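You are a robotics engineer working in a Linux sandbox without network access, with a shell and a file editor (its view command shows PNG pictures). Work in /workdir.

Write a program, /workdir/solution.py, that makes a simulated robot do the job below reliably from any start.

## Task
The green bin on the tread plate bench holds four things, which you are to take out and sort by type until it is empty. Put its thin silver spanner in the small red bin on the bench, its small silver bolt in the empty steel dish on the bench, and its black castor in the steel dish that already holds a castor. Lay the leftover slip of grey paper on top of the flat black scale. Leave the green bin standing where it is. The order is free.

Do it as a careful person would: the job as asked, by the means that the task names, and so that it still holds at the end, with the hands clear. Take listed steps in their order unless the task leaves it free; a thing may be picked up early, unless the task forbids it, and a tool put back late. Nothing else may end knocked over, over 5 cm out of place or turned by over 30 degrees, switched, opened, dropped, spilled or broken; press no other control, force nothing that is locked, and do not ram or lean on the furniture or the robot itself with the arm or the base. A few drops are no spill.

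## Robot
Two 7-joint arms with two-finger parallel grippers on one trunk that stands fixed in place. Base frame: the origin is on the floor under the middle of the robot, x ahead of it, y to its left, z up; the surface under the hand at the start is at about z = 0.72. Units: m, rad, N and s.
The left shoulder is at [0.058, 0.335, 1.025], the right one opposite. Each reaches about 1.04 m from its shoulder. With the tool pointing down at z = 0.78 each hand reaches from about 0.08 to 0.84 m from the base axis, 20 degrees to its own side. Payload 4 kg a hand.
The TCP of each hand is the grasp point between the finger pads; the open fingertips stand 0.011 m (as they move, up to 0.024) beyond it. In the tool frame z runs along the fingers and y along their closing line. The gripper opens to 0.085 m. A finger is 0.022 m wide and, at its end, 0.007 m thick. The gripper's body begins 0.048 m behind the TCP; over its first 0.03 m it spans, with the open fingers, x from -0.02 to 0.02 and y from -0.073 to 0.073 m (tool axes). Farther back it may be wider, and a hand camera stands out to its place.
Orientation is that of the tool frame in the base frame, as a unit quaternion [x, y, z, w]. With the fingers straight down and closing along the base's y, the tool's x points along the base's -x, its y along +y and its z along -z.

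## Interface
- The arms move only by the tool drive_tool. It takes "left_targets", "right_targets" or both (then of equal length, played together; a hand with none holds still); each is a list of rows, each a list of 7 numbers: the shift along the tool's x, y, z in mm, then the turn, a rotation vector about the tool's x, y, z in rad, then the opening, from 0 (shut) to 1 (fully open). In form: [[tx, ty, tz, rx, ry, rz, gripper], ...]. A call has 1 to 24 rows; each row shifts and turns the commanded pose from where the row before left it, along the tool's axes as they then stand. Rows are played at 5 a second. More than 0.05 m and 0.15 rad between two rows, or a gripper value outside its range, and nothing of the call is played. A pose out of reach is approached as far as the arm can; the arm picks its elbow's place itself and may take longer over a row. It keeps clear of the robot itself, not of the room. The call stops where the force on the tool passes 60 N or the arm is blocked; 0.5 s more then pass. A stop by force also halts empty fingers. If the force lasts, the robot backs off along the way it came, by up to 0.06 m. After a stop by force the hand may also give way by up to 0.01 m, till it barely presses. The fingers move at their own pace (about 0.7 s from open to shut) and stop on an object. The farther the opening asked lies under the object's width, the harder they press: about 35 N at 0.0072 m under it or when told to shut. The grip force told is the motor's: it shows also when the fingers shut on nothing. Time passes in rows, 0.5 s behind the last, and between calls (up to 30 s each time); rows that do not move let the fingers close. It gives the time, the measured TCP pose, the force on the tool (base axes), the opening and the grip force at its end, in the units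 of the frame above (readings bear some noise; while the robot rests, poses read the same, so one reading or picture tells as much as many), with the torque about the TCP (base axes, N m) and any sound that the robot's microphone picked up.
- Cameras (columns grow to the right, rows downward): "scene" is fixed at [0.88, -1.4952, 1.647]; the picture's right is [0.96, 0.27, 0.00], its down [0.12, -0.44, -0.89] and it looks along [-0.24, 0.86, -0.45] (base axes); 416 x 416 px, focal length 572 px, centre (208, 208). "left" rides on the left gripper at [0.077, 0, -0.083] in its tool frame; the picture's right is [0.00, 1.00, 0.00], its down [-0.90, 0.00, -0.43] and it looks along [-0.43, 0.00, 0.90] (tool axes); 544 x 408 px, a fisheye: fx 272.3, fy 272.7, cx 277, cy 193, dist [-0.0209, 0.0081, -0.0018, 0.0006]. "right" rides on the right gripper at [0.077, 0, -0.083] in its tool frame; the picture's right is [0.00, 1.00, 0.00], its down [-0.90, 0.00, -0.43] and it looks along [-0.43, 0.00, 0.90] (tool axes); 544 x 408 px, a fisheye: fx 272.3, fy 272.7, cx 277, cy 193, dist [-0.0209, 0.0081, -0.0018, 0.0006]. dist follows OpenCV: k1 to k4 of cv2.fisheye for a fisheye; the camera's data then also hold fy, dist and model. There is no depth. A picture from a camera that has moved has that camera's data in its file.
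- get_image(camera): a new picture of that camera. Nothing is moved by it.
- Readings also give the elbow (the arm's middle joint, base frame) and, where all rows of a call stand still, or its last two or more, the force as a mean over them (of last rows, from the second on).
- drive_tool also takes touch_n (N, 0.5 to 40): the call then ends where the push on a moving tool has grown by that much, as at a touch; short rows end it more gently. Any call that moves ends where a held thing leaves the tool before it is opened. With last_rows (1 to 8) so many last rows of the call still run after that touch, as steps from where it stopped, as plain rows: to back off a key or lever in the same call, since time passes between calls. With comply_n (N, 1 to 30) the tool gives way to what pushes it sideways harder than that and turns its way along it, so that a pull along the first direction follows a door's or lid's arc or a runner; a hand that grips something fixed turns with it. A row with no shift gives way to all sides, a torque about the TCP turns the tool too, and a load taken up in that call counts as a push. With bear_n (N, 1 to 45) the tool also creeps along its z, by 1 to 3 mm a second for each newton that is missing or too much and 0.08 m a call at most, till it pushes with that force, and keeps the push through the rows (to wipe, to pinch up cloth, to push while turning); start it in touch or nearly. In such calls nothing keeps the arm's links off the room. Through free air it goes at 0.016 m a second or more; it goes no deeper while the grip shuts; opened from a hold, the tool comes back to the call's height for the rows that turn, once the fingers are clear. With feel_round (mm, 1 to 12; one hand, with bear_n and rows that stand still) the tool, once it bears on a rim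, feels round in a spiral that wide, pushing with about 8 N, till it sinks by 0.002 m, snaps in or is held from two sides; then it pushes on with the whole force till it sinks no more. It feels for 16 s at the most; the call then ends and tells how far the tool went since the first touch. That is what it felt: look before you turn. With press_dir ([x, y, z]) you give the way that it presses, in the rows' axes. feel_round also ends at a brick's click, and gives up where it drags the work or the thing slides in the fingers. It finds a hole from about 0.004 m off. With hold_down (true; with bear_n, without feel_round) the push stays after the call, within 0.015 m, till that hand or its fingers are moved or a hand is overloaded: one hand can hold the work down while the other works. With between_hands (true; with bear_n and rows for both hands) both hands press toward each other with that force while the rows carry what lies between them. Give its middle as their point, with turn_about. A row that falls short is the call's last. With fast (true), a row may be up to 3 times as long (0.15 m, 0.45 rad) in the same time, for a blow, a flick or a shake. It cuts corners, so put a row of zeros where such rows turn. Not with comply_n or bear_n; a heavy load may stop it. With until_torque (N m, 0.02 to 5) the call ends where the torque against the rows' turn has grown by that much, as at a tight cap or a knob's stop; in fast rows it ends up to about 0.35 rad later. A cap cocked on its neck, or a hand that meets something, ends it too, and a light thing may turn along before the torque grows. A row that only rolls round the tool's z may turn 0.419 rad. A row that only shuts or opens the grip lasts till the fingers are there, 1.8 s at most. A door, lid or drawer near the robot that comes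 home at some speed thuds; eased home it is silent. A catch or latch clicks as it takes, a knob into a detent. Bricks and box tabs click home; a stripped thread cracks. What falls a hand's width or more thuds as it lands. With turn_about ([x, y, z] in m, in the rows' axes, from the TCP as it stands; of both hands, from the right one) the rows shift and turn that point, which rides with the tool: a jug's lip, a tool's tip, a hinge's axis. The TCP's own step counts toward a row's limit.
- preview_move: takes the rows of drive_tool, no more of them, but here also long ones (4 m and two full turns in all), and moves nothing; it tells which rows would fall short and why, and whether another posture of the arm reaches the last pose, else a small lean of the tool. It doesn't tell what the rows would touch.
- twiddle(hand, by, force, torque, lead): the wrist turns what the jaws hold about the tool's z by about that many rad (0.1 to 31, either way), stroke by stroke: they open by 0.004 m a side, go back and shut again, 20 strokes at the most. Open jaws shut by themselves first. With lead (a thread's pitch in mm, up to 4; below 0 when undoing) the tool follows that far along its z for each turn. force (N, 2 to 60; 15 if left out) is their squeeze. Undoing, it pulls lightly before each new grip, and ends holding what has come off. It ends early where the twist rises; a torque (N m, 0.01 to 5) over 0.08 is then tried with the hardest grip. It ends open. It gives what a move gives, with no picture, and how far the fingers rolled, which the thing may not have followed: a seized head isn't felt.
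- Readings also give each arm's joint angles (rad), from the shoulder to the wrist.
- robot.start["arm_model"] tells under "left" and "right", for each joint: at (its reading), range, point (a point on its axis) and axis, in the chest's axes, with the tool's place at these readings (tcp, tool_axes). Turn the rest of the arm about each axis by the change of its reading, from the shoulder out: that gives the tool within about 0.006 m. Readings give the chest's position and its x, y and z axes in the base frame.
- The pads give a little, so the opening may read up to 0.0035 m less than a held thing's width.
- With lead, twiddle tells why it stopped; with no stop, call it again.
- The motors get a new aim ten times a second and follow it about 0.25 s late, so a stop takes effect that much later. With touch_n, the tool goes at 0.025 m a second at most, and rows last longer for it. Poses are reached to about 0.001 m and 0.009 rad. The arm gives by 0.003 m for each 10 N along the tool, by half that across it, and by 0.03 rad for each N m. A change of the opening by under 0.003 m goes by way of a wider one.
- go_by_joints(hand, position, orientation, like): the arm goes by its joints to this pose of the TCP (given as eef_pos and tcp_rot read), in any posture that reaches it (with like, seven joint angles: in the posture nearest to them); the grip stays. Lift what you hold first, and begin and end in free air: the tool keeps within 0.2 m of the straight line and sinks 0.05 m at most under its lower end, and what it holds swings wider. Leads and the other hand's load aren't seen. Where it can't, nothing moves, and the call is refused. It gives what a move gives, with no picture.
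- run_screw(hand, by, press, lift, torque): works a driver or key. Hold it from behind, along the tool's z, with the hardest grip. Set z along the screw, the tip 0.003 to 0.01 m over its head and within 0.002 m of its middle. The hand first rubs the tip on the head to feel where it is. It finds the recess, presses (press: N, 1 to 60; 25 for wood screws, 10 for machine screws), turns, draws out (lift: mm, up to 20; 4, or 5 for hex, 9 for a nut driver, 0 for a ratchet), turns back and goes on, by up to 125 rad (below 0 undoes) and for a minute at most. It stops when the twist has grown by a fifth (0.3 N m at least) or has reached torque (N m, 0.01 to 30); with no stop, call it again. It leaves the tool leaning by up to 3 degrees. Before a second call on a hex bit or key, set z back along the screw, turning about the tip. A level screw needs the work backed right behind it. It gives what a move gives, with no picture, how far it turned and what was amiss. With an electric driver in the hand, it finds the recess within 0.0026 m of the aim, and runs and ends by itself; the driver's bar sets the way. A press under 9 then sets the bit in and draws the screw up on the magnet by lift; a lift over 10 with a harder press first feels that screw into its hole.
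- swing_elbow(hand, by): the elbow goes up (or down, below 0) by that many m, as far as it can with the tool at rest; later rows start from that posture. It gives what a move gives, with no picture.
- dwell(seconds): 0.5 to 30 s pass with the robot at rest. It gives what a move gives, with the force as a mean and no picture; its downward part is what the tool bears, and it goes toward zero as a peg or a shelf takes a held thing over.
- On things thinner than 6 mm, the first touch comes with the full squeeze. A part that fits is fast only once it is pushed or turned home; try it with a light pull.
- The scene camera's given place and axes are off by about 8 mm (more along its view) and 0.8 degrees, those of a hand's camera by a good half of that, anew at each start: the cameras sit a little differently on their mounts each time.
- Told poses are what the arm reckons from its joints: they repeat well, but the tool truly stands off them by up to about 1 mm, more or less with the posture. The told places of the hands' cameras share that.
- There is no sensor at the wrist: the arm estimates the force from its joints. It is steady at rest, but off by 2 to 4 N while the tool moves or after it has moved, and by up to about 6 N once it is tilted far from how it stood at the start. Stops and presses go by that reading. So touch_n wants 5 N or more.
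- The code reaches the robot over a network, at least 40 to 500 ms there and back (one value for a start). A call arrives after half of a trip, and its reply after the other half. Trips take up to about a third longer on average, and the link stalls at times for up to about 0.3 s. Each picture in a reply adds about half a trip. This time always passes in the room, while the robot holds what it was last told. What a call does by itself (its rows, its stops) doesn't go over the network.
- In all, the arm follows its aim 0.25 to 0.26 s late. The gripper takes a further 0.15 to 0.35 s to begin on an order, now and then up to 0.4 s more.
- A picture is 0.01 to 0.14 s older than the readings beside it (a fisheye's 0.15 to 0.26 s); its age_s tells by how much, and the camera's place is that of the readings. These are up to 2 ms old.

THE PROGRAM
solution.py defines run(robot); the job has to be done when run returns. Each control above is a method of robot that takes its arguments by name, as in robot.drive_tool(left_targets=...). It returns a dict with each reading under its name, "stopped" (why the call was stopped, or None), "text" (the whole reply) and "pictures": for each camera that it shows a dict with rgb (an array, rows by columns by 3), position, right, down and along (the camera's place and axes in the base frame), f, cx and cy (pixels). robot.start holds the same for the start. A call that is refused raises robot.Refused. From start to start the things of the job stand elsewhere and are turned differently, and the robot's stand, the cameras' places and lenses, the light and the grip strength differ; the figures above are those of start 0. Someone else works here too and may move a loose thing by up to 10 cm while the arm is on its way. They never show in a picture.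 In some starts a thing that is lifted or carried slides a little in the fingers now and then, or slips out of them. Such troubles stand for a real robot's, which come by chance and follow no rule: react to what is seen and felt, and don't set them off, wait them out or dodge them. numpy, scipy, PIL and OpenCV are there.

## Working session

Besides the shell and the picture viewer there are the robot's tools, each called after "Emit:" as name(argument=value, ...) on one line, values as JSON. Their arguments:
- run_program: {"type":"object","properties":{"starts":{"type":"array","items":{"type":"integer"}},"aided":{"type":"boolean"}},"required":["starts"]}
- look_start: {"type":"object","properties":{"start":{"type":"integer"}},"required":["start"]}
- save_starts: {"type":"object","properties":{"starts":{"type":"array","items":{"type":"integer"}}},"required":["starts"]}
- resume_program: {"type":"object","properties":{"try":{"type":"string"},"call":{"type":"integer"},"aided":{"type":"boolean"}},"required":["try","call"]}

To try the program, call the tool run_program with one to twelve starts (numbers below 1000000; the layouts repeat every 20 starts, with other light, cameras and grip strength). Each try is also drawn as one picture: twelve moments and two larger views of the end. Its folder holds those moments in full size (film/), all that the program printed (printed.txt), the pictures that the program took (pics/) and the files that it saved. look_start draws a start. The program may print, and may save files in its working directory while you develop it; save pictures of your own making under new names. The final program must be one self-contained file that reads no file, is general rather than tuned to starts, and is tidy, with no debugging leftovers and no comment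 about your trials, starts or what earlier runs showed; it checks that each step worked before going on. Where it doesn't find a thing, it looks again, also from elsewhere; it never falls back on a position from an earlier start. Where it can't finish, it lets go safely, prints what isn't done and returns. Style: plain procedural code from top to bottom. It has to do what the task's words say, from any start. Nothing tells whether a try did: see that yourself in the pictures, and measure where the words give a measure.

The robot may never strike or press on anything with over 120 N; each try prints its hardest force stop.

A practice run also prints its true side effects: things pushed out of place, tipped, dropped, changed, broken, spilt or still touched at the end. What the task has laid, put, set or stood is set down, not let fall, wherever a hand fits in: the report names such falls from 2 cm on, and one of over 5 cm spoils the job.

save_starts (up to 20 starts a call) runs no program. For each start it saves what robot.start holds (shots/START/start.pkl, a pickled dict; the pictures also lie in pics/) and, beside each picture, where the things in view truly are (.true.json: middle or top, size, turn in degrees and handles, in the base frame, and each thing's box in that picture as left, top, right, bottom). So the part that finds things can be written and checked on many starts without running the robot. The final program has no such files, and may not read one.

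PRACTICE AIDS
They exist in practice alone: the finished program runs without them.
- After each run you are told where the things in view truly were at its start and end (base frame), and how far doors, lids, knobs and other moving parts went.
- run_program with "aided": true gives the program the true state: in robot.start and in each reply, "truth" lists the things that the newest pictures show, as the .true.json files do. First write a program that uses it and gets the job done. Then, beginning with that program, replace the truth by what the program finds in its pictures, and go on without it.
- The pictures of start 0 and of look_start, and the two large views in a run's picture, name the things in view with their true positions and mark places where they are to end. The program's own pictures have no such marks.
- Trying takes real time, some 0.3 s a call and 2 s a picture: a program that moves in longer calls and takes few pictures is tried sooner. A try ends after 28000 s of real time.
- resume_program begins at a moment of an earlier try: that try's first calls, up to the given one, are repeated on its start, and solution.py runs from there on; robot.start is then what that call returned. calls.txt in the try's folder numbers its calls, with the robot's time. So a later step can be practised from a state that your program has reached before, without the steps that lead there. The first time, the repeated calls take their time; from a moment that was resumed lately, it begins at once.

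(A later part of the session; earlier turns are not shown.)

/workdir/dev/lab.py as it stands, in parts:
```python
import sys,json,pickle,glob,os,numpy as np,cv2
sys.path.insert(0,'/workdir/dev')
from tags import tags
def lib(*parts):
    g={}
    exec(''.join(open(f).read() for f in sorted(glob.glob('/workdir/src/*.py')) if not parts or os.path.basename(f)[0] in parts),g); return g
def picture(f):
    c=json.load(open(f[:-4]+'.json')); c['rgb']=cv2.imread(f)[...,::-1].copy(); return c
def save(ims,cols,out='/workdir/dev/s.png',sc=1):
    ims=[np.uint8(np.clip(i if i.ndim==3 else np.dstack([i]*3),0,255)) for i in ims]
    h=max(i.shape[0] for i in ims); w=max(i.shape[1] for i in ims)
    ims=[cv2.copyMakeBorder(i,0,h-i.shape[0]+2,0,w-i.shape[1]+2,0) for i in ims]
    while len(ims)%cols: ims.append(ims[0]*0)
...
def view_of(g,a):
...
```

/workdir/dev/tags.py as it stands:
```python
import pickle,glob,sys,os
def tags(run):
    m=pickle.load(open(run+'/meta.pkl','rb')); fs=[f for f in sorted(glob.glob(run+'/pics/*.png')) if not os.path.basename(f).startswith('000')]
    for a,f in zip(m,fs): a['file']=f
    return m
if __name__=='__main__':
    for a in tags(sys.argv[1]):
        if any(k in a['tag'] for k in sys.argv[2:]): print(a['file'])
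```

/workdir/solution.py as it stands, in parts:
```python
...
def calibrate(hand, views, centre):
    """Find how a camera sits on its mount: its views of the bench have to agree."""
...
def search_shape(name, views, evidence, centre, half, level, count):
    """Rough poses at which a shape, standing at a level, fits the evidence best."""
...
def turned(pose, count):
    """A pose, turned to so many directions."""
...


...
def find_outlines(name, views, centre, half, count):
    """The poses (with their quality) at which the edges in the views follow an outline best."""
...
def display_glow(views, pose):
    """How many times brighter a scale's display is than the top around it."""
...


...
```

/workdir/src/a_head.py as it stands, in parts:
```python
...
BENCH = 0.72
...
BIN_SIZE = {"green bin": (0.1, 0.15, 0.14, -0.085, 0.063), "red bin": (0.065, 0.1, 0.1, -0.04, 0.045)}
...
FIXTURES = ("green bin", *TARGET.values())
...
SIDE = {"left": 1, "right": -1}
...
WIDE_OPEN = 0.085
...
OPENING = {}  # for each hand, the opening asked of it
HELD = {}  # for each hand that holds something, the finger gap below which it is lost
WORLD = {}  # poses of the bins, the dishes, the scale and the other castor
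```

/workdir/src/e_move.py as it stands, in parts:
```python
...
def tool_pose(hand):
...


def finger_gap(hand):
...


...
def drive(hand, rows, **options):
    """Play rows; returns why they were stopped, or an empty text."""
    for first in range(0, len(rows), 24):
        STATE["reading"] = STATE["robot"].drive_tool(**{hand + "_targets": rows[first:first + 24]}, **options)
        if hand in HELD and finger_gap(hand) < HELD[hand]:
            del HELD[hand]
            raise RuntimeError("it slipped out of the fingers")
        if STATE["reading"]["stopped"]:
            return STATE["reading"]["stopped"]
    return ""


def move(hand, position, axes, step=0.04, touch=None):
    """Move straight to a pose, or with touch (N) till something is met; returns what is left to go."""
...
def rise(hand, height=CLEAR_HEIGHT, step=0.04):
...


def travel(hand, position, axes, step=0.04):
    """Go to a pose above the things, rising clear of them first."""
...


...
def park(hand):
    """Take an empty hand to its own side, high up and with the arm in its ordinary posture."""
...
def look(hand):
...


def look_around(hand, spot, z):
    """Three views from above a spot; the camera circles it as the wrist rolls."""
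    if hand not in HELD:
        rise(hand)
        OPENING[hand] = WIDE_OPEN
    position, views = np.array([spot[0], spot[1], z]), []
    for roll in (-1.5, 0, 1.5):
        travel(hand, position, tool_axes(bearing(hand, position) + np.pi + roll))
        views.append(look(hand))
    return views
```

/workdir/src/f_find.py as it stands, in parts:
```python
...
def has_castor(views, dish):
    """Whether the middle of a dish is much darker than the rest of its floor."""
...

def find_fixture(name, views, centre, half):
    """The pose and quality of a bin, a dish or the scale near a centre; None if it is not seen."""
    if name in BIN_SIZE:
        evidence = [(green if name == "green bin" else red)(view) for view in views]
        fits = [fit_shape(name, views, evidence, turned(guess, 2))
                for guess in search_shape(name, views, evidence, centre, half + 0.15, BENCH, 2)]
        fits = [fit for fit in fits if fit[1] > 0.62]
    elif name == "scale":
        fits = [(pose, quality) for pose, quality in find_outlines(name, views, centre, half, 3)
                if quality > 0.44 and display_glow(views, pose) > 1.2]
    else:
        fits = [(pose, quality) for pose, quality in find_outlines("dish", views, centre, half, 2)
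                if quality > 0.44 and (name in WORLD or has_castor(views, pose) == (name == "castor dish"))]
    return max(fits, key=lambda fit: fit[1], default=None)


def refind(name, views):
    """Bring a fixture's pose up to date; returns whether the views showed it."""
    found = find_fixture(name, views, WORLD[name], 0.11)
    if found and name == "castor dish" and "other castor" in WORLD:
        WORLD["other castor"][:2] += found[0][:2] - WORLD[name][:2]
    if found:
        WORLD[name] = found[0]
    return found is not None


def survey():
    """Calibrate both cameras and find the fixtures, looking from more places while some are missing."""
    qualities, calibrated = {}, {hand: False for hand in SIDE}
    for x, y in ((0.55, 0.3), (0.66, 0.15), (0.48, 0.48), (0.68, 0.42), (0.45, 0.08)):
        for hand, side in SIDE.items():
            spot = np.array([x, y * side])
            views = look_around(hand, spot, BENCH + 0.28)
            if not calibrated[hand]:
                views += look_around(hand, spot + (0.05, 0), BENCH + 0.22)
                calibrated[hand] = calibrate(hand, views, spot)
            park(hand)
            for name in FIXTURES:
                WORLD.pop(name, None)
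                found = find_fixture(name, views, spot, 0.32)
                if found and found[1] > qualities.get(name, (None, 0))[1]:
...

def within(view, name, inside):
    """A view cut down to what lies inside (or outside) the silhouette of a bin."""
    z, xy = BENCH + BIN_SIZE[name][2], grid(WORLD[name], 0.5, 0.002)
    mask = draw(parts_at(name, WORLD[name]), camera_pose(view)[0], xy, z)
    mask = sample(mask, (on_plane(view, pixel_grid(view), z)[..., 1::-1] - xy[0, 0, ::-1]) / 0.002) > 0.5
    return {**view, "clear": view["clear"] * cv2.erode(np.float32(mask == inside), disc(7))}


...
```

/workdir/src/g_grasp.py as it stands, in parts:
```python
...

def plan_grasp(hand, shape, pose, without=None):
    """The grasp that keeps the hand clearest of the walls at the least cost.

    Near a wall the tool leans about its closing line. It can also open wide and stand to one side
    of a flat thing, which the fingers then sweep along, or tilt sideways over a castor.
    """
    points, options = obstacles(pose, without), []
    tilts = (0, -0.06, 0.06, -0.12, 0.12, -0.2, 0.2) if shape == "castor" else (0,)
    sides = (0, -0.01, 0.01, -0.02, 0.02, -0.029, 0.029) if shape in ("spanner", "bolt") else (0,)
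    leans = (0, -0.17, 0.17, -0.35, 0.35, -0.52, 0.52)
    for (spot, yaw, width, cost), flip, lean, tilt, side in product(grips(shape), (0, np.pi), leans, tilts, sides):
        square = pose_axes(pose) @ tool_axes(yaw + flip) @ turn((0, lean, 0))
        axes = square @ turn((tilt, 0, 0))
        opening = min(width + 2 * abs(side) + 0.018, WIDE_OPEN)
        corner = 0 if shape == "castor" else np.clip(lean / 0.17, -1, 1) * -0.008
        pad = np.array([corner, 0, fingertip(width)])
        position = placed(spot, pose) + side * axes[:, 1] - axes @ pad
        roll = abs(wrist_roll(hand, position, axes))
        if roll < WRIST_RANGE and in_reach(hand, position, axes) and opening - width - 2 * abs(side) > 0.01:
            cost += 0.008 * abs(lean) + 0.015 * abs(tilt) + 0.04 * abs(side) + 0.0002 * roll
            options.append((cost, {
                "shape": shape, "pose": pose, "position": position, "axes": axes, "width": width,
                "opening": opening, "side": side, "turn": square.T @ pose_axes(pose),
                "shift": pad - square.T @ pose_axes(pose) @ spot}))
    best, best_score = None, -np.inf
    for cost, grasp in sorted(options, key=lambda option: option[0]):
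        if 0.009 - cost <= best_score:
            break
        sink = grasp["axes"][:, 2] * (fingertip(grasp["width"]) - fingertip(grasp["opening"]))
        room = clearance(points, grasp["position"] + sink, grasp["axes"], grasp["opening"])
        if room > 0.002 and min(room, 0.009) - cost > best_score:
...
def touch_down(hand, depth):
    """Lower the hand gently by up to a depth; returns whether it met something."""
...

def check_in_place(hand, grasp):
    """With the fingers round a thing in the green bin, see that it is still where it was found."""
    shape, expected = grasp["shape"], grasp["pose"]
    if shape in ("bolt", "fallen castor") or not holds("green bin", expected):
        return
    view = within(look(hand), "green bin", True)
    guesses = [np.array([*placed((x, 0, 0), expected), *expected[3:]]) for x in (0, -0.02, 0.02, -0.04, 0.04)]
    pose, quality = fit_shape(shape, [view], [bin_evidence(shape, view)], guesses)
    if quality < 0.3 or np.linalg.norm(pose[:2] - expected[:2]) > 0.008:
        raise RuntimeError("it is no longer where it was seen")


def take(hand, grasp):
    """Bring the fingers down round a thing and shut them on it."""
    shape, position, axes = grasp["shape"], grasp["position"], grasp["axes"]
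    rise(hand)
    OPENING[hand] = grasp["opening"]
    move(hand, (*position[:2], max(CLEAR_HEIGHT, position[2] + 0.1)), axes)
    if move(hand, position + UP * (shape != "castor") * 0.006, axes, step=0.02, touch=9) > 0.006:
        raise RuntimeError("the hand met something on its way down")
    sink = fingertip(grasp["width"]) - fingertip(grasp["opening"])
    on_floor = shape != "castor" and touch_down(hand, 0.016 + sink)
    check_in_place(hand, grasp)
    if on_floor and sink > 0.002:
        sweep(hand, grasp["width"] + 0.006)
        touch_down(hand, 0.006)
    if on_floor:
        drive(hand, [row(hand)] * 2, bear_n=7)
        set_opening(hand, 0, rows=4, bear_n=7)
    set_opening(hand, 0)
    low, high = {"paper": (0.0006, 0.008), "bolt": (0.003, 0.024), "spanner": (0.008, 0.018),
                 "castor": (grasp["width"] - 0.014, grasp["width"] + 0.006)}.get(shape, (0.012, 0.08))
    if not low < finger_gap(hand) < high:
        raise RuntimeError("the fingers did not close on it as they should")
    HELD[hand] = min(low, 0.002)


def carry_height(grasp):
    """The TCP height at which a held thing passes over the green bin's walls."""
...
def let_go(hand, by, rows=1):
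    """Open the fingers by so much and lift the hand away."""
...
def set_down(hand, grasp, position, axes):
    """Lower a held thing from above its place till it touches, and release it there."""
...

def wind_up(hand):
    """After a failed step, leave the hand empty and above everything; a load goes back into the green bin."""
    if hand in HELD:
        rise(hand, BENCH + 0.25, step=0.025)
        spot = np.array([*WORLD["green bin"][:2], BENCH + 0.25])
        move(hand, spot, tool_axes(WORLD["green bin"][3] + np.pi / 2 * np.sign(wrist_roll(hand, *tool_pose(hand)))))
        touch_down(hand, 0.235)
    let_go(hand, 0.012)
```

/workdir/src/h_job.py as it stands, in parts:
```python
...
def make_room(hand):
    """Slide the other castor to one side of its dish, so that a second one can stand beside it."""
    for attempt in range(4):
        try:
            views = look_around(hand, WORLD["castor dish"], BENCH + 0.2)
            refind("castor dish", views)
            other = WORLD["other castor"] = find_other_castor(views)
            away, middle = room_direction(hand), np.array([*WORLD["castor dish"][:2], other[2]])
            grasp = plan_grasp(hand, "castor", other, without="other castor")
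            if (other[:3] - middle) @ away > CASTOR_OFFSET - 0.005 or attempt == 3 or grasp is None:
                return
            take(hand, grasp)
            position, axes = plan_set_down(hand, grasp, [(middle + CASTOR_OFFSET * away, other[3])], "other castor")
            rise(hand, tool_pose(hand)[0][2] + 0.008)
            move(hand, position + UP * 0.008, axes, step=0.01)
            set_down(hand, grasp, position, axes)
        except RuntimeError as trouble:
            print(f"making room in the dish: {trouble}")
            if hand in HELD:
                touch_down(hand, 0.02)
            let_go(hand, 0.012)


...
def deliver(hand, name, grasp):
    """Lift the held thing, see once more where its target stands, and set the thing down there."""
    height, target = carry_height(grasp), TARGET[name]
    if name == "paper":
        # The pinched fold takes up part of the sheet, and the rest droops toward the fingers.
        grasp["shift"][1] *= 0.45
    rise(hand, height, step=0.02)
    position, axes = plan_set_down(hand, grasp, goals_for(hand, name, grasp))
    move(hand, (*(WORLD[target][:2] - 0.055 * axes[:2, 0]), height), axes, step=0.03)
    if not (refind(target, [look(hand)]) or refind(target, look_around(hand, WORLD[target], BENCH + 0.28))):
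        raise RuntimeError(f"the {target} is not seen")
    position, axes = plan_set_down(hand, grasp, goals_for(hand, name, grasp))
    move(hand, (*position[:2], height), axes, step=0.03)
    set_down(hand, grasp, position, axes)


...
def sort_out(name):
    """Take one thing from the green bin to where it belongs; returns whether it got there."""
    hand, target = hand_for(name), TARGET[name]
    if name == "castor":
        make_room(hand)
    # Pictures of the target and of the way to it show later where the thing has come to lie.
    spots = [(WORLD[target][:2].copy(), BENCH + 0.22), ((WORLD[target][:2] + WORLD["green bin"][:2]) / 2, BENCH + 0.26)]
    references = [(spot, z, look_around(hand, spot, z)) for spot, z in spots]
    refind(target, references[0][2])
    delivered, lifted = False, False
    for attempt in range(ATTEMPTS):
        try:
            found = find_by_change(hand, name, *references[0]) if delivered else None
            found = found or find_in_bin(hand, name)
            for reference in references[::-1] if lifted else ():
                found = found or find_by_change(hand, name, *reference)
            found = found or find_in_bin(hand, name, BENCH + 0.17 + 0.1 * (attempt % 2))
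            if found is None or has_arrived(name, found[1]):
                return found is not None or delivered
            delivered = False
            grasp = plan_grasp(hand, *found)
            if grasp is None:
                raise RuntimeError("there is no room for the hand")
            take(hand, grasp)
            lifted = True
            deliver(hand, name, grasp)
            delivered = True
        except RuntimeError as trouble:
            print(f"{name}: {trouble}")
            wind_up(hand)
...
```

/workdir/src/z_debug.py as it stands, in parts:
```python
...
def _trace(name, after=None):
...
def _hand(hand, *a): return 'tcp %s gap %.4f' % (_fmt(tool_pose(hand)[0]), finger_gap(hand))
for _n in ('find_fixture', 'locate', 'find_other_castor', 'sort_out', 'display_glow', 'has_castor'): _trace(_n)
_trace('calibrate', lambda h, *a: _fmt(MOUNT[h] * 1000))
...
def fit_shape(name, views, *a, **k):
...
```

View /workdir/dev/s.png

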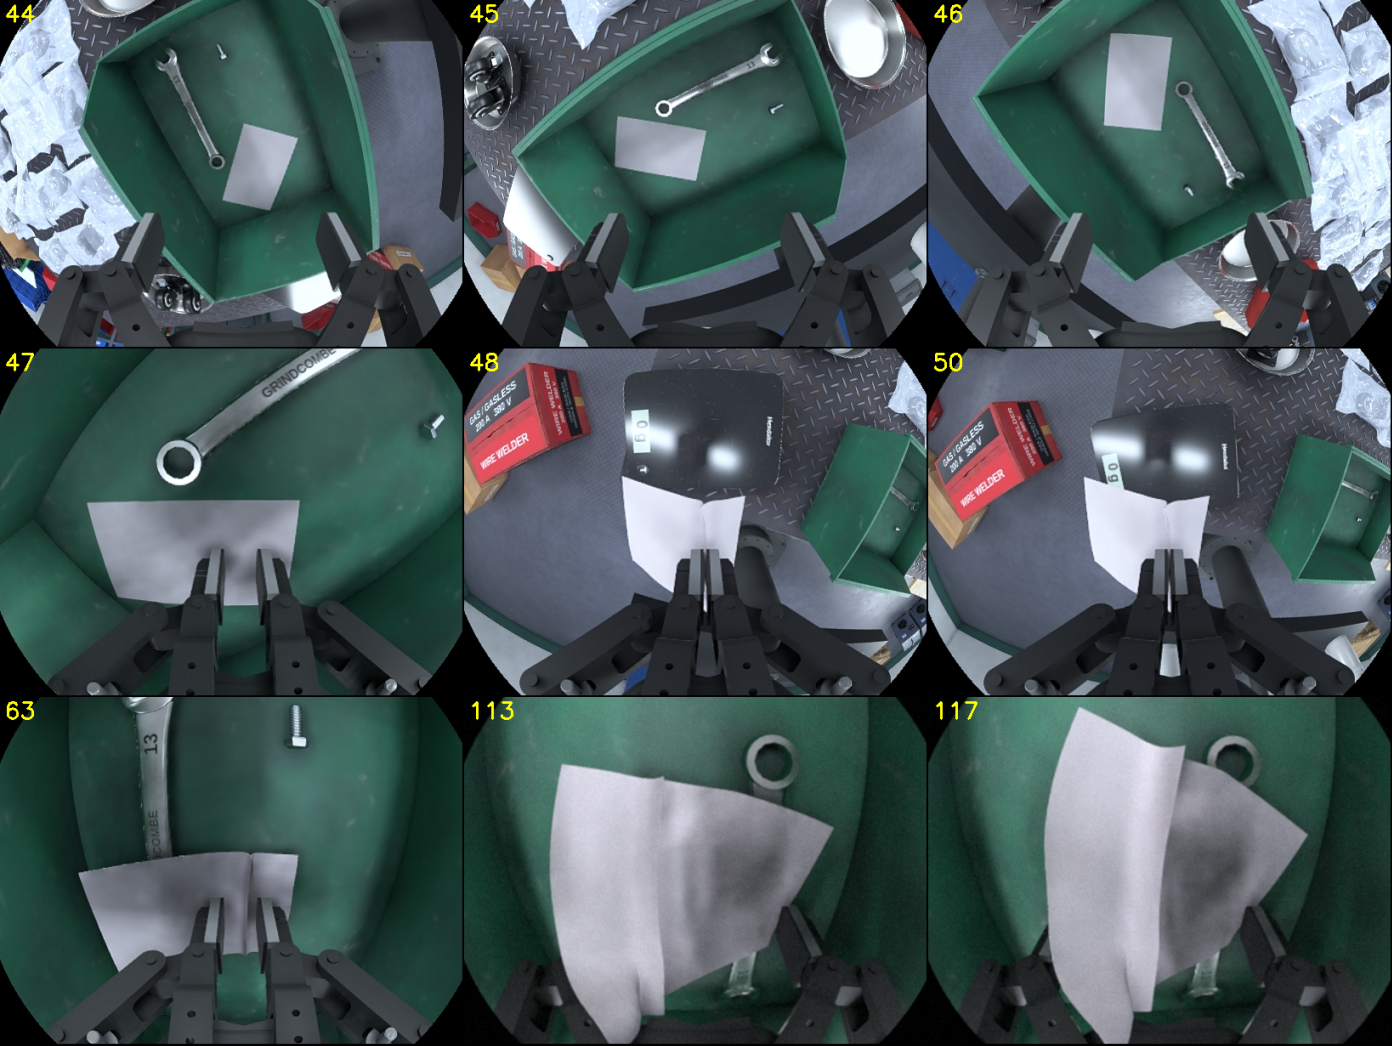

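```bash
cd /workdir; grep -v '    fit' runs/009_start1/log.txt | cut -c1-170 | sed -n '1,30p' | grep -v 'None $'; cat > dev/t7.py <<'EOF'
import sys; sys.path.insert(0,'/workdir/dev')
from lab import *
g=lib('a','b','c','d','e','f','g','h')
for run,sets in (('runs/009_start1',([48],[49,50,51],[56],[80],[38,39,40])),):
    m=tags(run)
    for ids in sets:
        g['MOUNT'].update(m[ids[0]]['mount']); g['WORLD'].update(m[ids[0]]['world'])
        vs=[view_of(g,m[i]) for i in ids]
        print(ids,[(p[[0,1,3]].round(3),round(float(q),2),round(float(g['display_glow'](vs,p)),2)) for p,q in g['find_outlines']('scale',vs,g['WORLD']['scale'],0.11,3)])
EOF
python dev/t7.py
```

```text
  42.3 calibrate left <0,1,2,3,4,5> -> True [-1.3941 -3.3248 -1.0916 10.3655 -7.4845  2.3643]
  54.1 find_fixture green bin <0,1,2,3,4,5> -> ([0.5549 0.0701 0.72   6.2857 0.     0.    ], 0.8327) 
  54.1 has_castor <0,1,2,3,4,5> [0.8005 0.3195 0.72   0.     0.     0.    ] -> True 
  54.1 find_fixture castor dish <0,1,2,3,4,5> -> ([0.8005 0.3195 0.72   0.     0.     0.    ], 0.6288) 
  54.1 display_glow <0,1,2,3,4,5> [0.5508 0.4309 0.72   3.476  0.     0.    ] -> 3.422 
  54.1 find_fixture scale <0,1,2,3,4,5> -> ([0.5508 0.4309 0.72   3.476  0.     0.    ], 0.569) 
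  54.1 has_castor <0,1,2,3,4,5> [0.8005 0.3195 0.72   0.     0.     0.    ] -> True 
  85.3 calibrate right <6,7,8,9,10,11> -> True [-0.9207 -1.7005  4.0186 -2.4583  9.8705 -2.4955]
  95.0 find_fixture green bin <6,7,8,9,10,11> -> ([0.5547 0.0713 0.72   0.001  0.     0.    ], 0.8111) 
  95.0 has_castor <6,7,8,9,10,11> [ 0.5841 -0.1859  0.72    0.      0.      0.    ] -> False 
  95.0 find_fixture red bin <6,7,8,9,10,11> -> ([ 0.5812 -0.4077  0.72    5.7498  0.      0.    ], 0.8207) 
  95.0 has_castor <6,7,8,9,10,11> [ 0.5841 -0.1859  0.72    0.      0.      0.    ] -> False 
  95.0 find_fixture empty dish <6,7,8,9,10,11> -> ([ 0.5841 -0.1859  0.72    0.      0.      0.    ], 0.7301) 
 110.2 find_fixture castor dish <12,13,14> -> ([0.7985 0.3208 0.72   0.     0.     0.    ], 0.5555) 
 110.2 find_other_castor <12,13,14> -> [0.8    0.3198 0.734  4.4974 0.     0.2132] 
 110.2 plan_grasp castor {position=[0.7956 0.3064 0.7845] opening=0.054 side=0 width=0.036 yaw/lean=[-102.   -1.   -3.]}
 121.0 take left {position=[0.7956 0.3064 0.7845] opening=0.054 side=0 width=0.036 yaw/lean=[-102.   -1.   -3.]} -> None tcp [0.7952 0.3065 0.7853] gap 0.0295
 129.9 let_go left 0.011 -> None tcp [0.8181 0.3078 0.921 ] gap 0.0400
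 144.6 find_fixture castor dish <15,16,17> -> ([0.7986 0.3198 0.72   0.     0.     0.    ], 0.5998) 
 144.6 find_other_castor <15,16,17> -> [ 0.8224  0.3205  0.734  10.8137  0.     -1.3891] 
 144.6 plan_grasp castor {position=[0.8171 0.3072 0.7844] opening=0.054 side=0 width=0.036 yaw/lean=[-100.   -1.   -7.]}
 155.4 take left {position=[0.8171 0.3072 0.7844] opening=0.054 side=0 width=0.036 yaw/lean=[-100.   -1.   -7.]} -> None tcp [0.8178 0.3067 0.7862] gap 0.0295
 164.4 let_go left 0.011 -> None tcp [0.8182 0.3063 0.9211] gap 0.0400
 179.2 find_fixture castor dish <18,19,20> -> ([0.7986 0.3198 0.72   0.     0.     0.    ], 0.6034) 
 179.2 find_other_castor <18,19,20> -> [ 0.8221  0.3205  0.734  10.814   0.     -1.4003] 
 179.2 plan_grasp castor {position=[0.8149 0.3076 0.7841] opening=0.054 side=0 width=0.036 yaw/lean=[-100.   -2.  -11.]}
[48] [(array([0.55, 0.43, 3.47]), 0.37, 1.53), (array([0.563, 0.535, 3.643]), 0.22, 0.64), (array([0.439, 0.499, 1.527]), 0.21, 1.19)]
[49, 50, 51] [(array([0.55 , 0.43 , 3.472]), 0.27, 0.98), (array([0.659, 0.401, 1.063]), 0.16, 0.7), (array([0.64 , 0.339, 1.444]), 0.13, 0.77)]
[56] [(array([0.551, 0.43 , 3.473]), 0.38, 1.46), (array([0.566, 0.537, 3.668]), 0.22, 0.62), (array([0.438, 0.484, 1.782]), 0.24, 1.32)]
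[80] [(array([0.55 , 0.43 , 3.472]), 0.37, 1.52), (array([0.527, 0.339, 3.15 ]), 0.23, 0.53), (array([0.565, 0.537, 3.665]), 0.21, 0.61)]
[38, 39, 40] [(array([0.55 , 0.431, 3.478]), 0.51, 3.33), (array([0.606, 0.534, 3.707]), 0.15, 1.04), (array([0.612, 0.347, 4.804]), 0.14, 0.88)]
```

```bash
cd /workdir; cp -r src src_v1; python - <<'EOF'
import re
def sub(f,a,b):
    s=open(f).read(); assert s.count(a)==1,(f,a,s.count(a)); open(f,'w').write(s.replace(a,b))
f='src/f_find.py'
s=open(f).read()
i=s.index('def find_fixture'); j=s.index('def within')
s=s[:i]+'''def find_fixture(name, views, centre, half):
    """Poses near a centre at which the views show a bin, a dish or the scale, each with a quality.

    A quality of 1 or more leaves no doubt; the best comes first.
    """
    if name in BIN_SIZE:
        evidence = [(green if name == "green bin" else red)(view) for view in views]
        guesses = search_shape(name, views, evidence, centre, half + 0.15, BENCH, 2)
        guesses += [WORLD[name]] if name in WORLD else []
        fits, least, sure = [fit_shape(name, views, evidence, turned(guess, 2)) for guess in guesses], 0.62, 0.7
    elif name == "scale":
        fits = [fit for fit in find_outlines(name, views, centre, half, 3) if display_glow(views, fit[0]) > 1.2]
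        least, sure = 0.3, 0.44
    else:
        fits, least, sure = find_outlines("dish", views, centre, half, 2), 0.4, 0.5
    return sorted([(pose, quality / sure) for pose, quality in fits if quality > least], key=lambda fit: -fit[1])


def refind(name, views):
    """Bring a fixture's pose up to date; returns whether the views showed it."""
    fits = find_fixture(name, views, WORLD[name], 0.11)
    if fits:
        if name == "castor dish" and "other castor" in WORLD:
            WORLD["other castor"][:2] += fits[0][0][:2] - WORLD[name][:2]
        WORLD[name] = fits[0][0]
    return bool(fits)


def survey():
    """Calibrate both cameras and find the fixtures, looking from more places while one is in doubt."""
    qualities, calibrated = dict.fromkeys(FIXTURES, 0), dict.fromkeys(SIDE, False)
    for x, y in ((0.55, 0.3), (0.66, 0.15), (0.48, 0.48), (0.68, 0.42), (0.45, 0.08)):
        for hand, side in SIDE.items():
            spot = np.array([x, y * side])
            views = look_around(hand, spot, BENCH + 0.28)
            if not calibrated[hand]:
                views += look_around(hand, spot + (0.05, 0), BENCH + 0.22)
                calibrated[hand] = calibrate(hand, views, spot)
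            park(hand)
            for name in FIXTURES:
                for pose, quality in find_fixture(name, views, spot, 0.32):
                    wrong_dish = "dish" in name and has_castor(views, pose) != (name == "castor dish")
                    if quality > qualities[name] and not wrong_dish:
                        WORLD[name], qualities[name] = pose, quality
        if min(qualities.values()) >= 1 and all(calibrated.values()):
            return


'''+s[j:]
open(f,'w').write(s)

sub('src/a_head.py','HELD = {}  # for each hand that holds something, the finger gap below which it is lost','HELD = {}  # for each hand that holds something, its grasp')
sub('src/e_move.py','finger_gap(hand) < HELD[hand]:','finger_gap(hand) < HELD[hand]["empty"]:')
sub('src/e_move.py','''    if hand not in HELD:
        rise(hand)
        OPENING[hand] = WIDE_OPEN
    position''','''    rise(hand)
    OPENING[hand] = WIDE_OPEN
    position''')
g='src/g_grasp.py'
sub(g,'HELD[hand] = min(low, 0.002)','HELD[hand] = {**grasp, "empty": min(low, 0.002)}')
sub(g,'def plan_grasp(hand, shape, pose, without=None):','def plan_grasp(hand, shape, pose, failed=(), without=None):')
sub(g,'''    """The grasp that keeps the hand clearest of the walls at the least cost.
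''','''    """The grasp that keeps the hand clearest of the walls at the least cost; a failed one costs more.
''')
sub(g,'''0.04 * abs(side) + 0.0002 * roll
''','''0.04 * abs(side) + 0.0002 * roll
            cost += 0.001 * sum(np.linalg.norm(old["position"] - position) < 0.005
                                and np.vdot(old["axes"], axes) > 2.98 for old in failed)
''')
sub(g,'def take(hand, grasp):','def take(hand, grasp, check=True):')
sub(g,'''    check_in_place(hand, grasp)
''','''    if check:
        check_in_place(hand, grasp)
''')
s=open(g).read(); i=s.index('def wind_up')
s=s[:i]+'''def wind_up(hand):
    """After a failed step, leave the hand empty and above everything; a load goes back where it was."""
    try:
        if hand in HELD:
            grasp = HELD[hand]
            travel(hand, (*grasp["position"][:2], carry_height(grasp)), grasp["axes"], step=0.025)
            set_down(hand, grasp, grasp["position"], grasp["axes"])
    except RuntimeError:
        touch_down(hand, tool_pose(hand)[0][2] - BENCH - 0.01) if hand in HELD else None
    let_go(hand, 0.012)
'''
open(g,'w').write(s)
h='src/h_job.py'
sub(h,'CASTOR_OFFSET - 0.005 or','CASTOR_OFFSET - 0.009 or')
sub(h,'''    move(hand, (*(WORLD[target][:2] - 0.055 * axes[:2, 0]), height), axes, step=0.03)
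    if not (refind(target, [look(hand)]) or refind(target, look_around(hand, WORLD[target], BENCH + 0.28))):
        raise RuntimeError(f"the {target} is not seen")
''','''    for aside, higher in ((0.055, 0), (0.02, 0.06)):
        move(hand, (*(WORLD[target][:2] - aside * axes[:2, 0]), height + higher), axes, step=0.03)
        if refind(target, [look(hand)]):
            break
''')
sub(h,'''    delivered, lifted = False, False
''','''    delivered, lifted, failed = False, False, []
''')
sub(h,'''            grasp = plan_grasp(hand, *found)
''','''            grasp = plan_grasp(hand, *found, failed)
''')
sub(h,'''            take(hand, grasp)
            lifted = True
''','''            stayed = any(np.linalg.norm(old["pose"][:2] - found[1][:2]) < 0.005 for old in failed)
            failed.append(grasp)
            take(hand, grasp, check=not stayed)
            lifted, failed = True, []
''')
z='src/z_debug.py'
sub(z,"for _n in ('find_fixture', 'locate', 'find_other_castor', 'sort_out', 'display_glow', 'has_castor'): _trace(_n)","for _n in ('find_fixture', 'locate', 'find_other_castor', 'sort_out'): _trace(_n)")
EOF
cat src/*.py > solution.py; python -c "import solution"
```

```text
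(no output)
```

Emit:
run_program(starts=[21,29,37,22,23,26], aided=true)

```text
start 21: the program ran to its end; ended at 547 s after 252 calls; force stops 0; side effects: none; picture: runs/010_start21/film.png
truly, at the start (base frame, m): bare castor middle [0.526, 0.051, 0.726], turned -89.0 degrees; steel parts dish middle [0.8, 0.32, 0.741], turned -90.0 degrees; spanner middle [0.6, 0.025, 0.728], turned -90.0 degrees; small red spares bin middle [0.581, -0.409, 0.77], turned -31.0 degrees; castor bolt middle [0.535, -0.026, 0.728], turned -90.0 degrees; steel parts dish middle [0.584, -0.187, 0.741], turned -78.0 degrees; paper scrap middle [0.555, 0.14, 0.724], its own corners [[0.563, 0.21, 0.724], [0.489, 0.116, 0.724], [0.548, 0.069, 0.724], [0.622, 0.164, 0.724]], 100% lying open; kitchen scale middle [0.551, 0.43, 0.729], turned -161.0 degrees; bare castor wheel middle [0.526, 0.037, 0.765], turned to -0.5 degrees (shut 0.0, open 360.0); bare castor fork middle [0.526, 0.046, 0.746], turned to -1.3 degrees (shut 0.0, open 360.0); large green spares bin middle [0.555, 0.07, 0.79], turned 0.0 degrees; kitchen scale tare button middle [0.471, 0.493, 0.739], slid to -0.0 (shut 0.0, open 0.002); far brake castor wheel middle [0.797, 0.306, 0.775], turned to 0.1 degrees (shut 0.0, open 360.0)
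truly, at the end (base frame, m): bare castor middle [0.77, 0.321, 0.736], turned -92.0 degrees; steel parts dish middle [0.8, 0.32, 0.741], turned -90.0 degrees; spanner middle [0.568, -0.344, 0.782], turned -107.0 degrees; small red spares bin middle [0.592, -0.406, 0.77], turned -25.0 degrees; castor bolt middle [0.584, -0.189, 0.738], turned -95.0 degrees; steel parts dish middle [0.584, -0.187, 0.741], turned -78.0 degrees; paper scrap middle [0.551, 0.431, 0.741], its own corners [[0.497, 0.473, 0.738], [0.532, 0.371, 0.738], [0.603, 0.395, 0.739], [0.568, 0.497, 0.738]], 97% lying open; kitchen scale middle [0.551, 0.43, 0.729], turned -161.0 degrees; kitchen scale tare button middle [0.471, 0.493, 0.739], slid to -0.0 (shut 0.0, open 0.002); bagged castor middle [0.75, -0.422, 0.745], turned 90.0 degrees
truly, parts that move: bare castor wheel turns from 0 (shut) to 360 (open) degrees: -0.5 at the start, -3.4 to -0.5 on the way, -3.4 at the end; bare castor fork turns from 0 (shut) to 360 (open) degrees: -1.3 at the start, -7.1 to -1.3 on the way, -5.2 at the end; kitchen scale tare button slides from 0 (shut) to 2 (open) mm: -0 at the start, -0 to -0 on the way, -0 at the end; far brake castor wheel turns from 0 (shut) to 360 (open) degrees: 0.1 at the start, -0.6 to 0.1 on the way, -0.6 at the end; far brake castor fork turns from 0 (shut) to 360 (open) degrees: -12.6 at the start, -13.1 to -12.5 on the way, -12.5 at the end; far brake castor pedal turns from 0 (shut) to 24 (open) degrees: -0 at the start, -0 to -0 on the way, -0 at the end; castor wheel turns from 0 (shut) to 360 (open) degrees: -0.4 at the start, -0.4 to -0 on the way, -0.1 at the end; castor fork turns from 0 (shut) to 360 (open) degrees: -2.6 at the start, -2.6 to -2.6 on the way, -2.6 at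 the end
spanner: it slipped out of the fingers
spanner: the fingers did not close on it as they should
all four things are sorted

start 29: the program ran to its end; ended at 560 s after 231 calls; force stops 0; side effects: none; picture: runs/010_start29/film.png
truly, at the start (base frame, m): bare castor middle [0.476, 0.051, 0.726], turned -89.0 degrees; steel parts dish middle [0.75, 0.32, 0.741], turned -90.0 degrees; spanner middle [0.55, 0.025, 0.728], turned -90.0 degrees; small red spares bin middle [0.478, -0.425, 0.77], turned -130.0 degrees; castor bolt middle [0.485, -0.026, 0.728], turned -90.0 degrees; steel parts dish middle [0.537, -0.203, 0.741], turned 175.0 degrees; paper scrap middle [0.505, 0.14, 0.724], its own corners [[0.513, 0.21, 0.724], [0.439, 0.116, 0.724], [0.498, 0.07, 0.724], [0.572, 0.164, 0.724]], 100% lying open; kitchen scale middle [0.496, 0.36, 0.729], turned -13.0 degrees; large green spares bin middle [0.505, 0.07, 0.79], turned 0.0 degrees; bare castor wheel middle [0.476, 0.037, 0.765], turned to -0.5 degrees (shut 0.0, open 360.0); kitchen scale tare button middle [0.53, 0.264, 0.739], slid to -0.0 (shut 0.0, open 0.002); bare castor fork middle [0.476, 0.046, 0.746], turned to -1.3 degrees (shut 0.0, open 360.0)
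truly, at the end (base frame, m): bare castor middle [0.719, 0.321, 0.736], turned -93.0 degrees; steel parts dish middle [0.75, 0.32, 0.741], turned -90.0 degrees; spanner middle [0.476, -0.423, 0.728], turned 140.0 degrees; small red spares bin middle [0.479, -0.425, 0.77], turned -130.0 degrees; castor bolt middle [0.537, -0.203, 0.738], turned -96.0 degrees; steel parts dish middle [0.537, -0.203, 0.741], turned 175.0 degrees; paper scrap middle [0.497, 0.374, 0.742], its own corners [[0.472, 0.438, 0.738], [0.449, 0.332, 0.738], [0.523, 0.316, 0.738], [0.546, 0.421, 0.738]], 96% lying open; kitchen scale middle [0.496, 0.36, 0.729], turned -13.0 degrees; kitchen scale tare button middle [0.53, 0.264, 0.739], slid to -0.0 (shut 0.0, open 0.002); bagged castor middle [0.7, -0.422, 0.745], turned 90.0 degrees; bare castor wheel middle [0.718, 0.307, 0.775], turned to -1.4 degrees (shut 0.0, open 360.0); full polythene bag middle [0.713, -0.418, 0.74]; castor fork middle [0.72, -0.417, 0.74], turned to -1.5 degrees (shut 0.0, open 360.0); castor wheel middle [0.696, -0.317, 0.736], turned to -0.4 degrees (shut 0.0, open 360.0); bare castor fork middle [0.719, 0.316, 0.756], turned to -1.8 degrees (shut 0.0, open 360.0); castor fork middle [0.714, -0.307, 0.74], turned to -2.6 degrees (shut 0.0, open 360.0)
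truly, parts that move: bare castor wheel turns from 0 (shut) to 360 (open) degrees: -0.5 at the start, -1.5 to -0.5 on the way, -1.4 at the end; kitchen scale tare button slides from 0 (shut) to 2 (open) mm: -0 at the start, -0 to -0 on the way, -0 at the end; bare castor fork turns from 0 (shut) to 360 (open) degrees: -1.3 at the start, -4.9 to -1.3 on the way, -1.8 at the end; far brake castor wheel turns from 0 (shut) to 360 (open) degrees: 0.1 at the start, 0 to 0.1 on the way, -0 at the end; castor fork turns from 0 (shut) to 360 (open) degrees: -1.5 at the start, -1.5 to -1.5 on the way, -1.5 at the end; castor wheel turns from 0 (shut) to 360 (open) degrees: -0.4 at the start, -0.4 to -0.4 on the way, -0.4 at the end; castor fork turns from 0 (shut) to 360 (open) degrees: -2.6 at the start, -2.6 to -2.6 on the way, -2.6 at the end; castor wheel turns from 0 (shut) to 360 (open) degrees: -0.1 at the start, -0.1 to -0.1 on the way, -0.1 at the end
all four things are sorted

start 37: the program ran to its end; ended at 618 s after 248 calls; force stops 0; side effects: none; picture: runs/010_start37/film.png
truly, at the start (base frame, m): bare castor middle [0.426, 0.051, 0.726], turned -89.0 degrees; steel parts dish middle [0.7, 0.32, 0.741], turned -90.0 degrees; spanner middle [0.5, 0.025, 0.728], turned -90.0 degrees; small red spares bin middle [0.454, -0.406, 0.77], turned -68.0 degrees; castor bolt middle [0.435, -0.026, 0.728], turned -90.0 degrees; steel parts dish middle [0.47, -0.17, 0.741], turned -90.0 degrees; paper scrap middle [0.455, 0.14, 0.724], its own corners [[0.463, 0.21, 0.724], [0.389, 0.116, 0.724], [0.448, 0.07, 0.724], [0.522, 0.164, 0.724]], 100% lying open; kitchen scale middle [0.503, 0.42, 0.729], turned -173.0 degrees; far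 brake castor wheel middle [0.697, 0.306, 0.775], turned to 0.1 degrees (shut 0.0, open 360.0); far brake castor fork middle [0.699, 0.315, 0.756], turned to -12.6 degrees (shut 0.0, open 360.0); far brake castor pedal middle [0.693, 0.286, 0.746], turned to -0.0 degrees (shut 0.0, open 24.0); frontmost empty polythene bag of the heap middle [0.708, -0.107, 0.777]; full polythene bag middle [0.671, -0.189, 0.74]; kitchen scale tare button middle [0.439, 0.499, 0.739], slid to -0.0 (shut 0.0, open 0.002); far brake castor middle [0.7, 0.32, 0.736], turned -90.0 degrees; castor wheel middle [0.676, -0.199, 0.736], turned to -0.0 degrees (shut 0.0, open 360.0)
truly, at the end (base frame, m): bare castor middle [0.67, 0.319, 0.736], turned 92.0 degrees; steel parts dish middle [0.7, 0.32, 0.741], turned -90.0 degrees; spanner middle [0.45, -0.408, 0.728], turned -158.0 degrees; small red spares bin middle [0.454, -0.406, 0.77], turned -68.0 degrees; castor bolt middle [0.469, -0.171, 0.738], turned -97.0 degrees; steel parts dish middle [0.47, -0.17, 0.741], turned -90.0 degrees; paper scrap middle [0.501, 0.421, 0.741], its own corners [[0.457, 0.472, 0.738], [0.471, 0.365, 0.738], [0.545, 0.374, 0.739], [0.532, 0.482, 0.738]], 97% lying open; kitchen scale middle [0.503, 0.42, 0.729], turned -173.0 degrees; kitchen scale tare button middle [0.439, 0.499, 0.739], slid to -0.0 (shut 0.0, open 0.002); bagged castor middle [0.65, -0.422, 0.745], turned 90.0 degrees; bare castor wheel middle [0.669, 0.333, 0.775], turned to -0.3 degrees (shut 0.0, open 360.0); full polythene bag middle [0.663, -0.418, 0.74]; castor fork middle [0.669, -0.417, 0.74], turned to -1.5 degrees (shut 0.0, open 360.0); bare castor fork middle [0.67, 0.324, 0.756], turned to 0.0 degrees (shut 0.0, open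 360.0); castor wheel middle [0.646, -0.317, 0.736], turned to -0.4 degrees (shut 0.0, open 360.0); castor wheel middle [0.688, -0.408, 0.736], turned to -0.1 degrees (shut 0.0, open 360.0)
truly, parts that move: far brake castor wheel turns from 0 (shut) to 360 (open) degrees: 0.1 at the start, 0 to 0.1 on the way, 0 at the end; far brake castor fork turns from 0 (shut) to 360 (open) degrees: -12.6 at the start, -12.6 to -11.3 on the way, -12 at the end; far brake castor pedal turns from 0 (shut) to 24 (open) degrees: -0 at the start, -0 to -0 on the way, -0 at the end; kitchen scale tare button slides from 0 (shut) to 2 (open) mm: -0 at the start, -0 to -0 on the way, -0 at the end; castor wheel turns from 0 (shut) to 360 (open) degrees: -0 at the start, -0.4 to -0 on the way, -0 at the end; castor wheel turns from 0 (shut) to 360 (open) degrees: -0 at the start, -0 to -0 on the way, -0 at the end; castor fork turns from 0 (shut) to 360 (open) degrees: -2.2 at the start, -2.2 to -2.2 on the way, -2.2 at the end; castor wheel turns from 0 (shut) to 360 (open) degrees: -0.4 at the start, -0.4 to -0.4 on the way, -0.4 at the end
all four things are sorted

start 22: the program ran to its end; ended at 523 s after 232 calls; force stops 0; side effects: none; picture: runs/010_start22/film.png
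truly, at the start (base frame, m): bare castor middle [0.526, 0.101, 0.726], turned -89.0 degrees; steel parts dish middle [0.8, 0.37, 0.741], turned -90.0 degrees; spanner middle [0.6, 0.075, 0.728], turned -90.0 degrees; small red spares bin middle [0.58, -0.405, 0.77], turned 28.0 degrees; steel parts dish middle [0.609, -0.182, 0.741], turned 93.0 degrees; paper scrap middle [0.555, 0.19, 0.724], its own corners [[0.563, 0.26, 0.724], [0.489, 0.166, 0.724], [0.548, 0.119, 0.724], [0.622, 0.214, 0.724]], 100% lying open; kitchen scale middle [0.535, 0.414, 0.729], turned 64.0 degrees; bare castor wheel middle [0.526, 0.087, 0.765], turned to -0.5 degrees (shut 0.0, open 360.0); bare castor fork middle [0.526, 0.096, 0.746], turned to -1.3 degrees (shut 0.0, open 360.0); large green spares bin middle [0.555, 0.12, 0.79], turned 0.0 degrees
truly, at the end (base frame, m): bare castor middle [0.77, 0.373, 0.736], turned -95.0 degrees; steel parts dish middle [0.8, 0.37, 0.741], turned -90.0 degrees; spanner middle [0.58, -0.408, 0.728], turned -62.0 degrees; small red spares bin middle [0.579, -0.405, 0.77], turned 28.0 degrees; castor bolt middle [0.608, -0.183, 0.738], turned -97.0 degrees; steel parts dish middle [0.609, -0.182, 0.741], turned 93.0 degrees; paper scrap middle [0.509, 0.425, 0.741], its own corners [[0.442, 0.416, 0.738], [0.539, 0.37, 0.738], [0.572, 0.437, 0.741], [0.474, 0.484, 0.738]], 97% lying open; kitchen scale middle [0.535, 0.414, 0.729], turned 64.0 degrees; kitchen scale tare button middle [0.636, 0.426, 0.739], slid to -0.0 (shut 0.0, open 0.002); large green spares bin middle [0.555, 0.12, 0.79], turned 0.0 degrees; bare castor wheel middle [0.768, 0.359, 0.775], turned to -1.4 degrees (shut 0.0, open 360.0); bagged castor middle [0.75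, -0.372, 0.745], turned 90.0 degrees
truly, parts that move: bare castor wheel turns from 0 (shut) to 360 (open) degrees: -0.5 at the start, -1.4 to -0.5 on the way, -1.4 at the end; bare castor fork turns from 0 (shut) to 360 (open) degrees: -1.3 at the start, -3.5 to -1.3 on the way, -1.7 at the end; kitchen scale tare button slides from 0 (shut) to 2 (open) mm: -0 at the start, -0 to -0 on the way, -0 at the end; far brake castor wheel turns from 0 (shut) to 360 (open) degrees: 0.1 at the start, -1.1 to 0.1 on the way, -1.1 at the end; far brake castor pedal turns from 0 (shut) to 24 (open) degrees: -0 at the start, -0 to -0 on the way, -0 at the end; far brake castor fork turns from 0 (shut) to 360 (open) degrees: -12.6 at the start, -12.6 to -10.8 on the way, -11 at the end; castor wheel turns from 0 (shut) to 360 (open) degrees: -0.1 at the start, -0.1 to -0 on the way, -0.1 at the end; castor wheel turns from 0 (shut) to 360 (open) degrees: -0.4 at the start, -0.4 to -0.4 on the way, -0.4 at the end
all four things are sorted

start 23: the program ran to its end; ended at 622 s after 233 calls; force stops 0; side effects: none; picture: runs/010_start23/film.png
truly, at the start (base frame, m): bare castor middle [0.476, 0.051, 0.726], turned -89.0 degrees; steel parts dish middle [0.75, 0.32, 0.741], turned -90.0 degrees; spanner middle [0.55, 0.025, 0.728], turned -90.0 degrees; small red spares bin middle [0.486, -0.425, 0.77], turned 123.0 degrees; castor bolt middle [0.485, -0.026, 0.728], turned -90.0 degrees; steel parts dish middle [0.52, -0.17, 0.741], turned -90.0 degrees; paper scrap middle [0.505, 0.14, 0.724], its own corners [[0.513, 0.21, 0.724], [0.439, 0.116, 0.724], [0.498, 0.07, 0.724], [0.572, 0.164, 0.724]], 100% lying open; kitchen scale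 middle [0.484, 0.379, 0.729], turned -95.0 degrees; kitchen scale tare button middle [0.393, 0.332, 0.739], slid to -0.0 (shut 0.0, open 0.002); large green spares bin middle [0.505, 0.07, 0.79], turned 0.0 degrees; bare castor wheel middle [0.476, 0.037, 0.765], turned to -0.5 degrees (shut 0.0, open 360.0); bare castor fork middle [0.476, 0.046, 0.746], turned to -1.3 degrees (shut 0.0, open 360.0); far brake castor wheel middle [0.747, 0.306, 0.775], turned to 0.1 degrees (shut 0.0, open 360.0); far brake castor fork middle [0.749, 0.315, 0.756], turned to -12.6 degrees (shut 0.0, open 360.0); far brake castor pedal middle [0.743, 0.287, 0.746], turned to -0.0 degrees (shut 0.0, open 24.0); far brake castor middle [0.75, 0.32, 0.736], turned -90.0 degrees
truly, at the end (base frame, m): bare castor middle [0.72, 0.318, 0.736], turned 96.0 degrees; steel parts dish middle [0.75, 0.32, 0.741], turned -90.0 degrees; spanner middle [0.487, -0.426, 0.728], turned -147.0 degrees; small red spares bin middle [0.487, -0.425, 0.77], turned 122.0 degrees; castor bolt middle [0.521, -0.171, 0.738], turned -89.0 degrees; steel parts dish middle [0.52, -0.17, 0.741], turned -90.0 degrees; paper scrap middle [0.496, 0.374, 0.741], its own corners [[0.557, 0.404, 0.738], [0.45, 0.418, 0.738], [0.44, 0.344, 0.738], [0.547, 0.33, 0.738]], 97% lying open; kitchen scale middle [0.484, 0.379, 0.729], turned -95.0 degrees; kitchen scale tare button middle [0.393, 0.332, 0.739], slid to -0.0 (shut 0.0, open 0.002); bagged castor middle [0.7, -0.422, 0.745], turned 90.0 degrees; bare castor wheel middle [0.72, 0.332, 0.775], turned to -1.6 degrees (shut 0.0, open 360.0); full polythene bag middle [0.713, -0.418, 0.74]; castor fork middle [0.72, -0.417, 0.74], turned to -1.5 degrees (shut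 0.0, open 360.0); bare castor fork middle [0.72, 0.323, 0.756], turned to -8.4 degrees (shut 0.0, open 360.0); castor wheel middle [0.696, -0.317, 0.736], turned to -0.4 degrees (shut 0.0, open 360.0); castor fork middle [0.714, -0.307, 0.74], turned to -2.6 degrees (shut 0.0, open 360.0)
truly, parts that move: kitchen scale tare button slides from 0 (shut) to 2 (open) mm: -0 at the start, -0 to -0 on the way, -0 at the end; bare castor wheel turns from 0 (shut) to 360 (open) degrees: -0.5 at the start, -1.7 to -0.5 on the way, -1.6 at the end; bare castor fork turns from 0 (shut) to 360 (open) degrees: -1.3 at the start, -8.4 to -1.3 on the way, -8.4 at the end; far brake castor wheel turns from 0 (shut) to 360 (open) degrees: 0.1 at the start, 0.1 to 0.1 on the way, 0.1 at the end; far brake castor fork turns from 0 (shut) to 360 (open) degrees: -12.6 at the start, -13.2 to -12.6 on the way, -12.7 at the end; far brake castor pedal turns from 0 (shut) to 24 (open) degrees: -0 at the start, -0 to -0 on the way, -0 at the end; castor fork turns from 0 (shut) to 360 (open) degrees: -1.5 at the start, -1.5 to -1.5 on the way, -1.5 at the end; castor wheel turns from 0 (shut) to 360 (open) degrees: -0.4 at the start, -0.4 to -0.4 on the way, -0.4 at the end
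all four things are sorted

start 26: the program ran to its end; ended at 548 s after 232 calls; force stops 0; side effects: none; picture: runs/010_start26/film.png
truly, at the start (base frame, m): bare castor middle [0.526, 0.101, 0.726], turned -89.0 degrees; steel parts dish middle [0.8, 0.37, 0.741], turned -90.0 degrees; spanner middle [0.6, 0.075, 0.728], turned -90.0 degrees; small red spares bin middle [0.581, -0.385, 0.77], turned -5.0 degrees; castor bolt middle [0.535, 0.024, 0.728], turned -90.0 degrees; steel parts dish middle [0.499, -0.141, 0.741], turned 7.0 degrees; paper scrap middle [0.555, 0.19, 0.724], its own corners [[0.563, 0.26, 0.724], [0.489, 0.166, 0.724], [0.548, 0.12, 0.724], [0.622, 0.214, 0.724]], 100% lying open; kitchen scale middle [0.531, 0.452, 0.729], turned -136.0 degrees; large green spares bin middle [0.555, 0.12, 0.79], turned 0.0 degrees; bare castor wheel middle [0.526, 0.087, 0.765], turned to -0.5 degrees (shut 0.0, open 360.0); bare castor fork middle [0.526, 0.096, 0.746], turned to -1.3 degrees (shut 0.0, open 360.0)
truly, at the end (base frame, m): bare castor middle [0.77, 0.371, 0.736], turned -91.0 degrees; steel parts dish middle [0.8, 0.37, 0.741], turned -90.0 degrees; spanner middle [0.582, -0.389, 0.728], turned -94.0 degrees; small red spares bin middle [0.582, -0.385, 0.77], turned -4.0 degrees; castor bolt middle [0.499, -0.142, 0.738], turned -91.0 degrees; steel parts dish middle [0.499, -0.141, 0.741], turned 7.0 degrees; paper scrap middle [0.522, 0.462, 0.741], its own corners [[0.455, 0.475, 0.738], [0.531, 0.4, 0.738], [0.585, 0.452, 0.741], [0.508, 0.528, 0.738]], 96% lying open; kitchen scale middle [0.531, 0.452, 0.729], turned -136.0 degrees; kitchen scale tare button middle [0.432, 0.476, 0.739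], slid to -0.0 (shut 0.0, open 0.002); large green spares bin middle [0.555, 0.12, 0.79], turned 0.0 degrees; bare castor wheel middle [0.769, 0.357, 0.775], turned to -0.8 degrees (shut 0.0, open 360.0); bagged castor middle [0.75, -0.372, 0.745], turned 90.0 degrees
truly, parts that move: bare castor wheel turns from 0 (shut) to 360 (open) degrees: -0.5 at the start, -0.8 to -0.5 on the way, -0.8 at the end; bare castor fork turns from 0 (shut) to 360 (open) degrees: -1.3 at the start, -3.4 to -1.3 on the way, -2.6 at the end; kitchen scale tare button slides from 0 (shut) to 2 (open) mm: -0 at the start, -0 to -0 on the way, -0 at the end; far brake castor wheel turns from 0 (shut) to 360 (open) degrees: 0.1 at the start, -1.2 to 0.2 on the way, -1.2 at the end; far brake castor pedal turns from 0 (shut) to 24 (open) degrees: -0 at the start, -0 to -0 on the way, -0 at the end; far brake castor fork turns from 0 (shut) to 360 (open) degrees: -12.6 at the start, -12.6 to -11.1 on the way, -11.1 at the end; castor wheel turns from 0 (shut) to 360 (open) degrees: -0.1 at the start, -0.4 to -0 on the way, -0 at the end; castor fork turns from 0 (shut) to 360 (open) degrees: -2.6 at the start, -2.6 to -2.6 on the way, -2.6 at the end
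all four things are sorted
```

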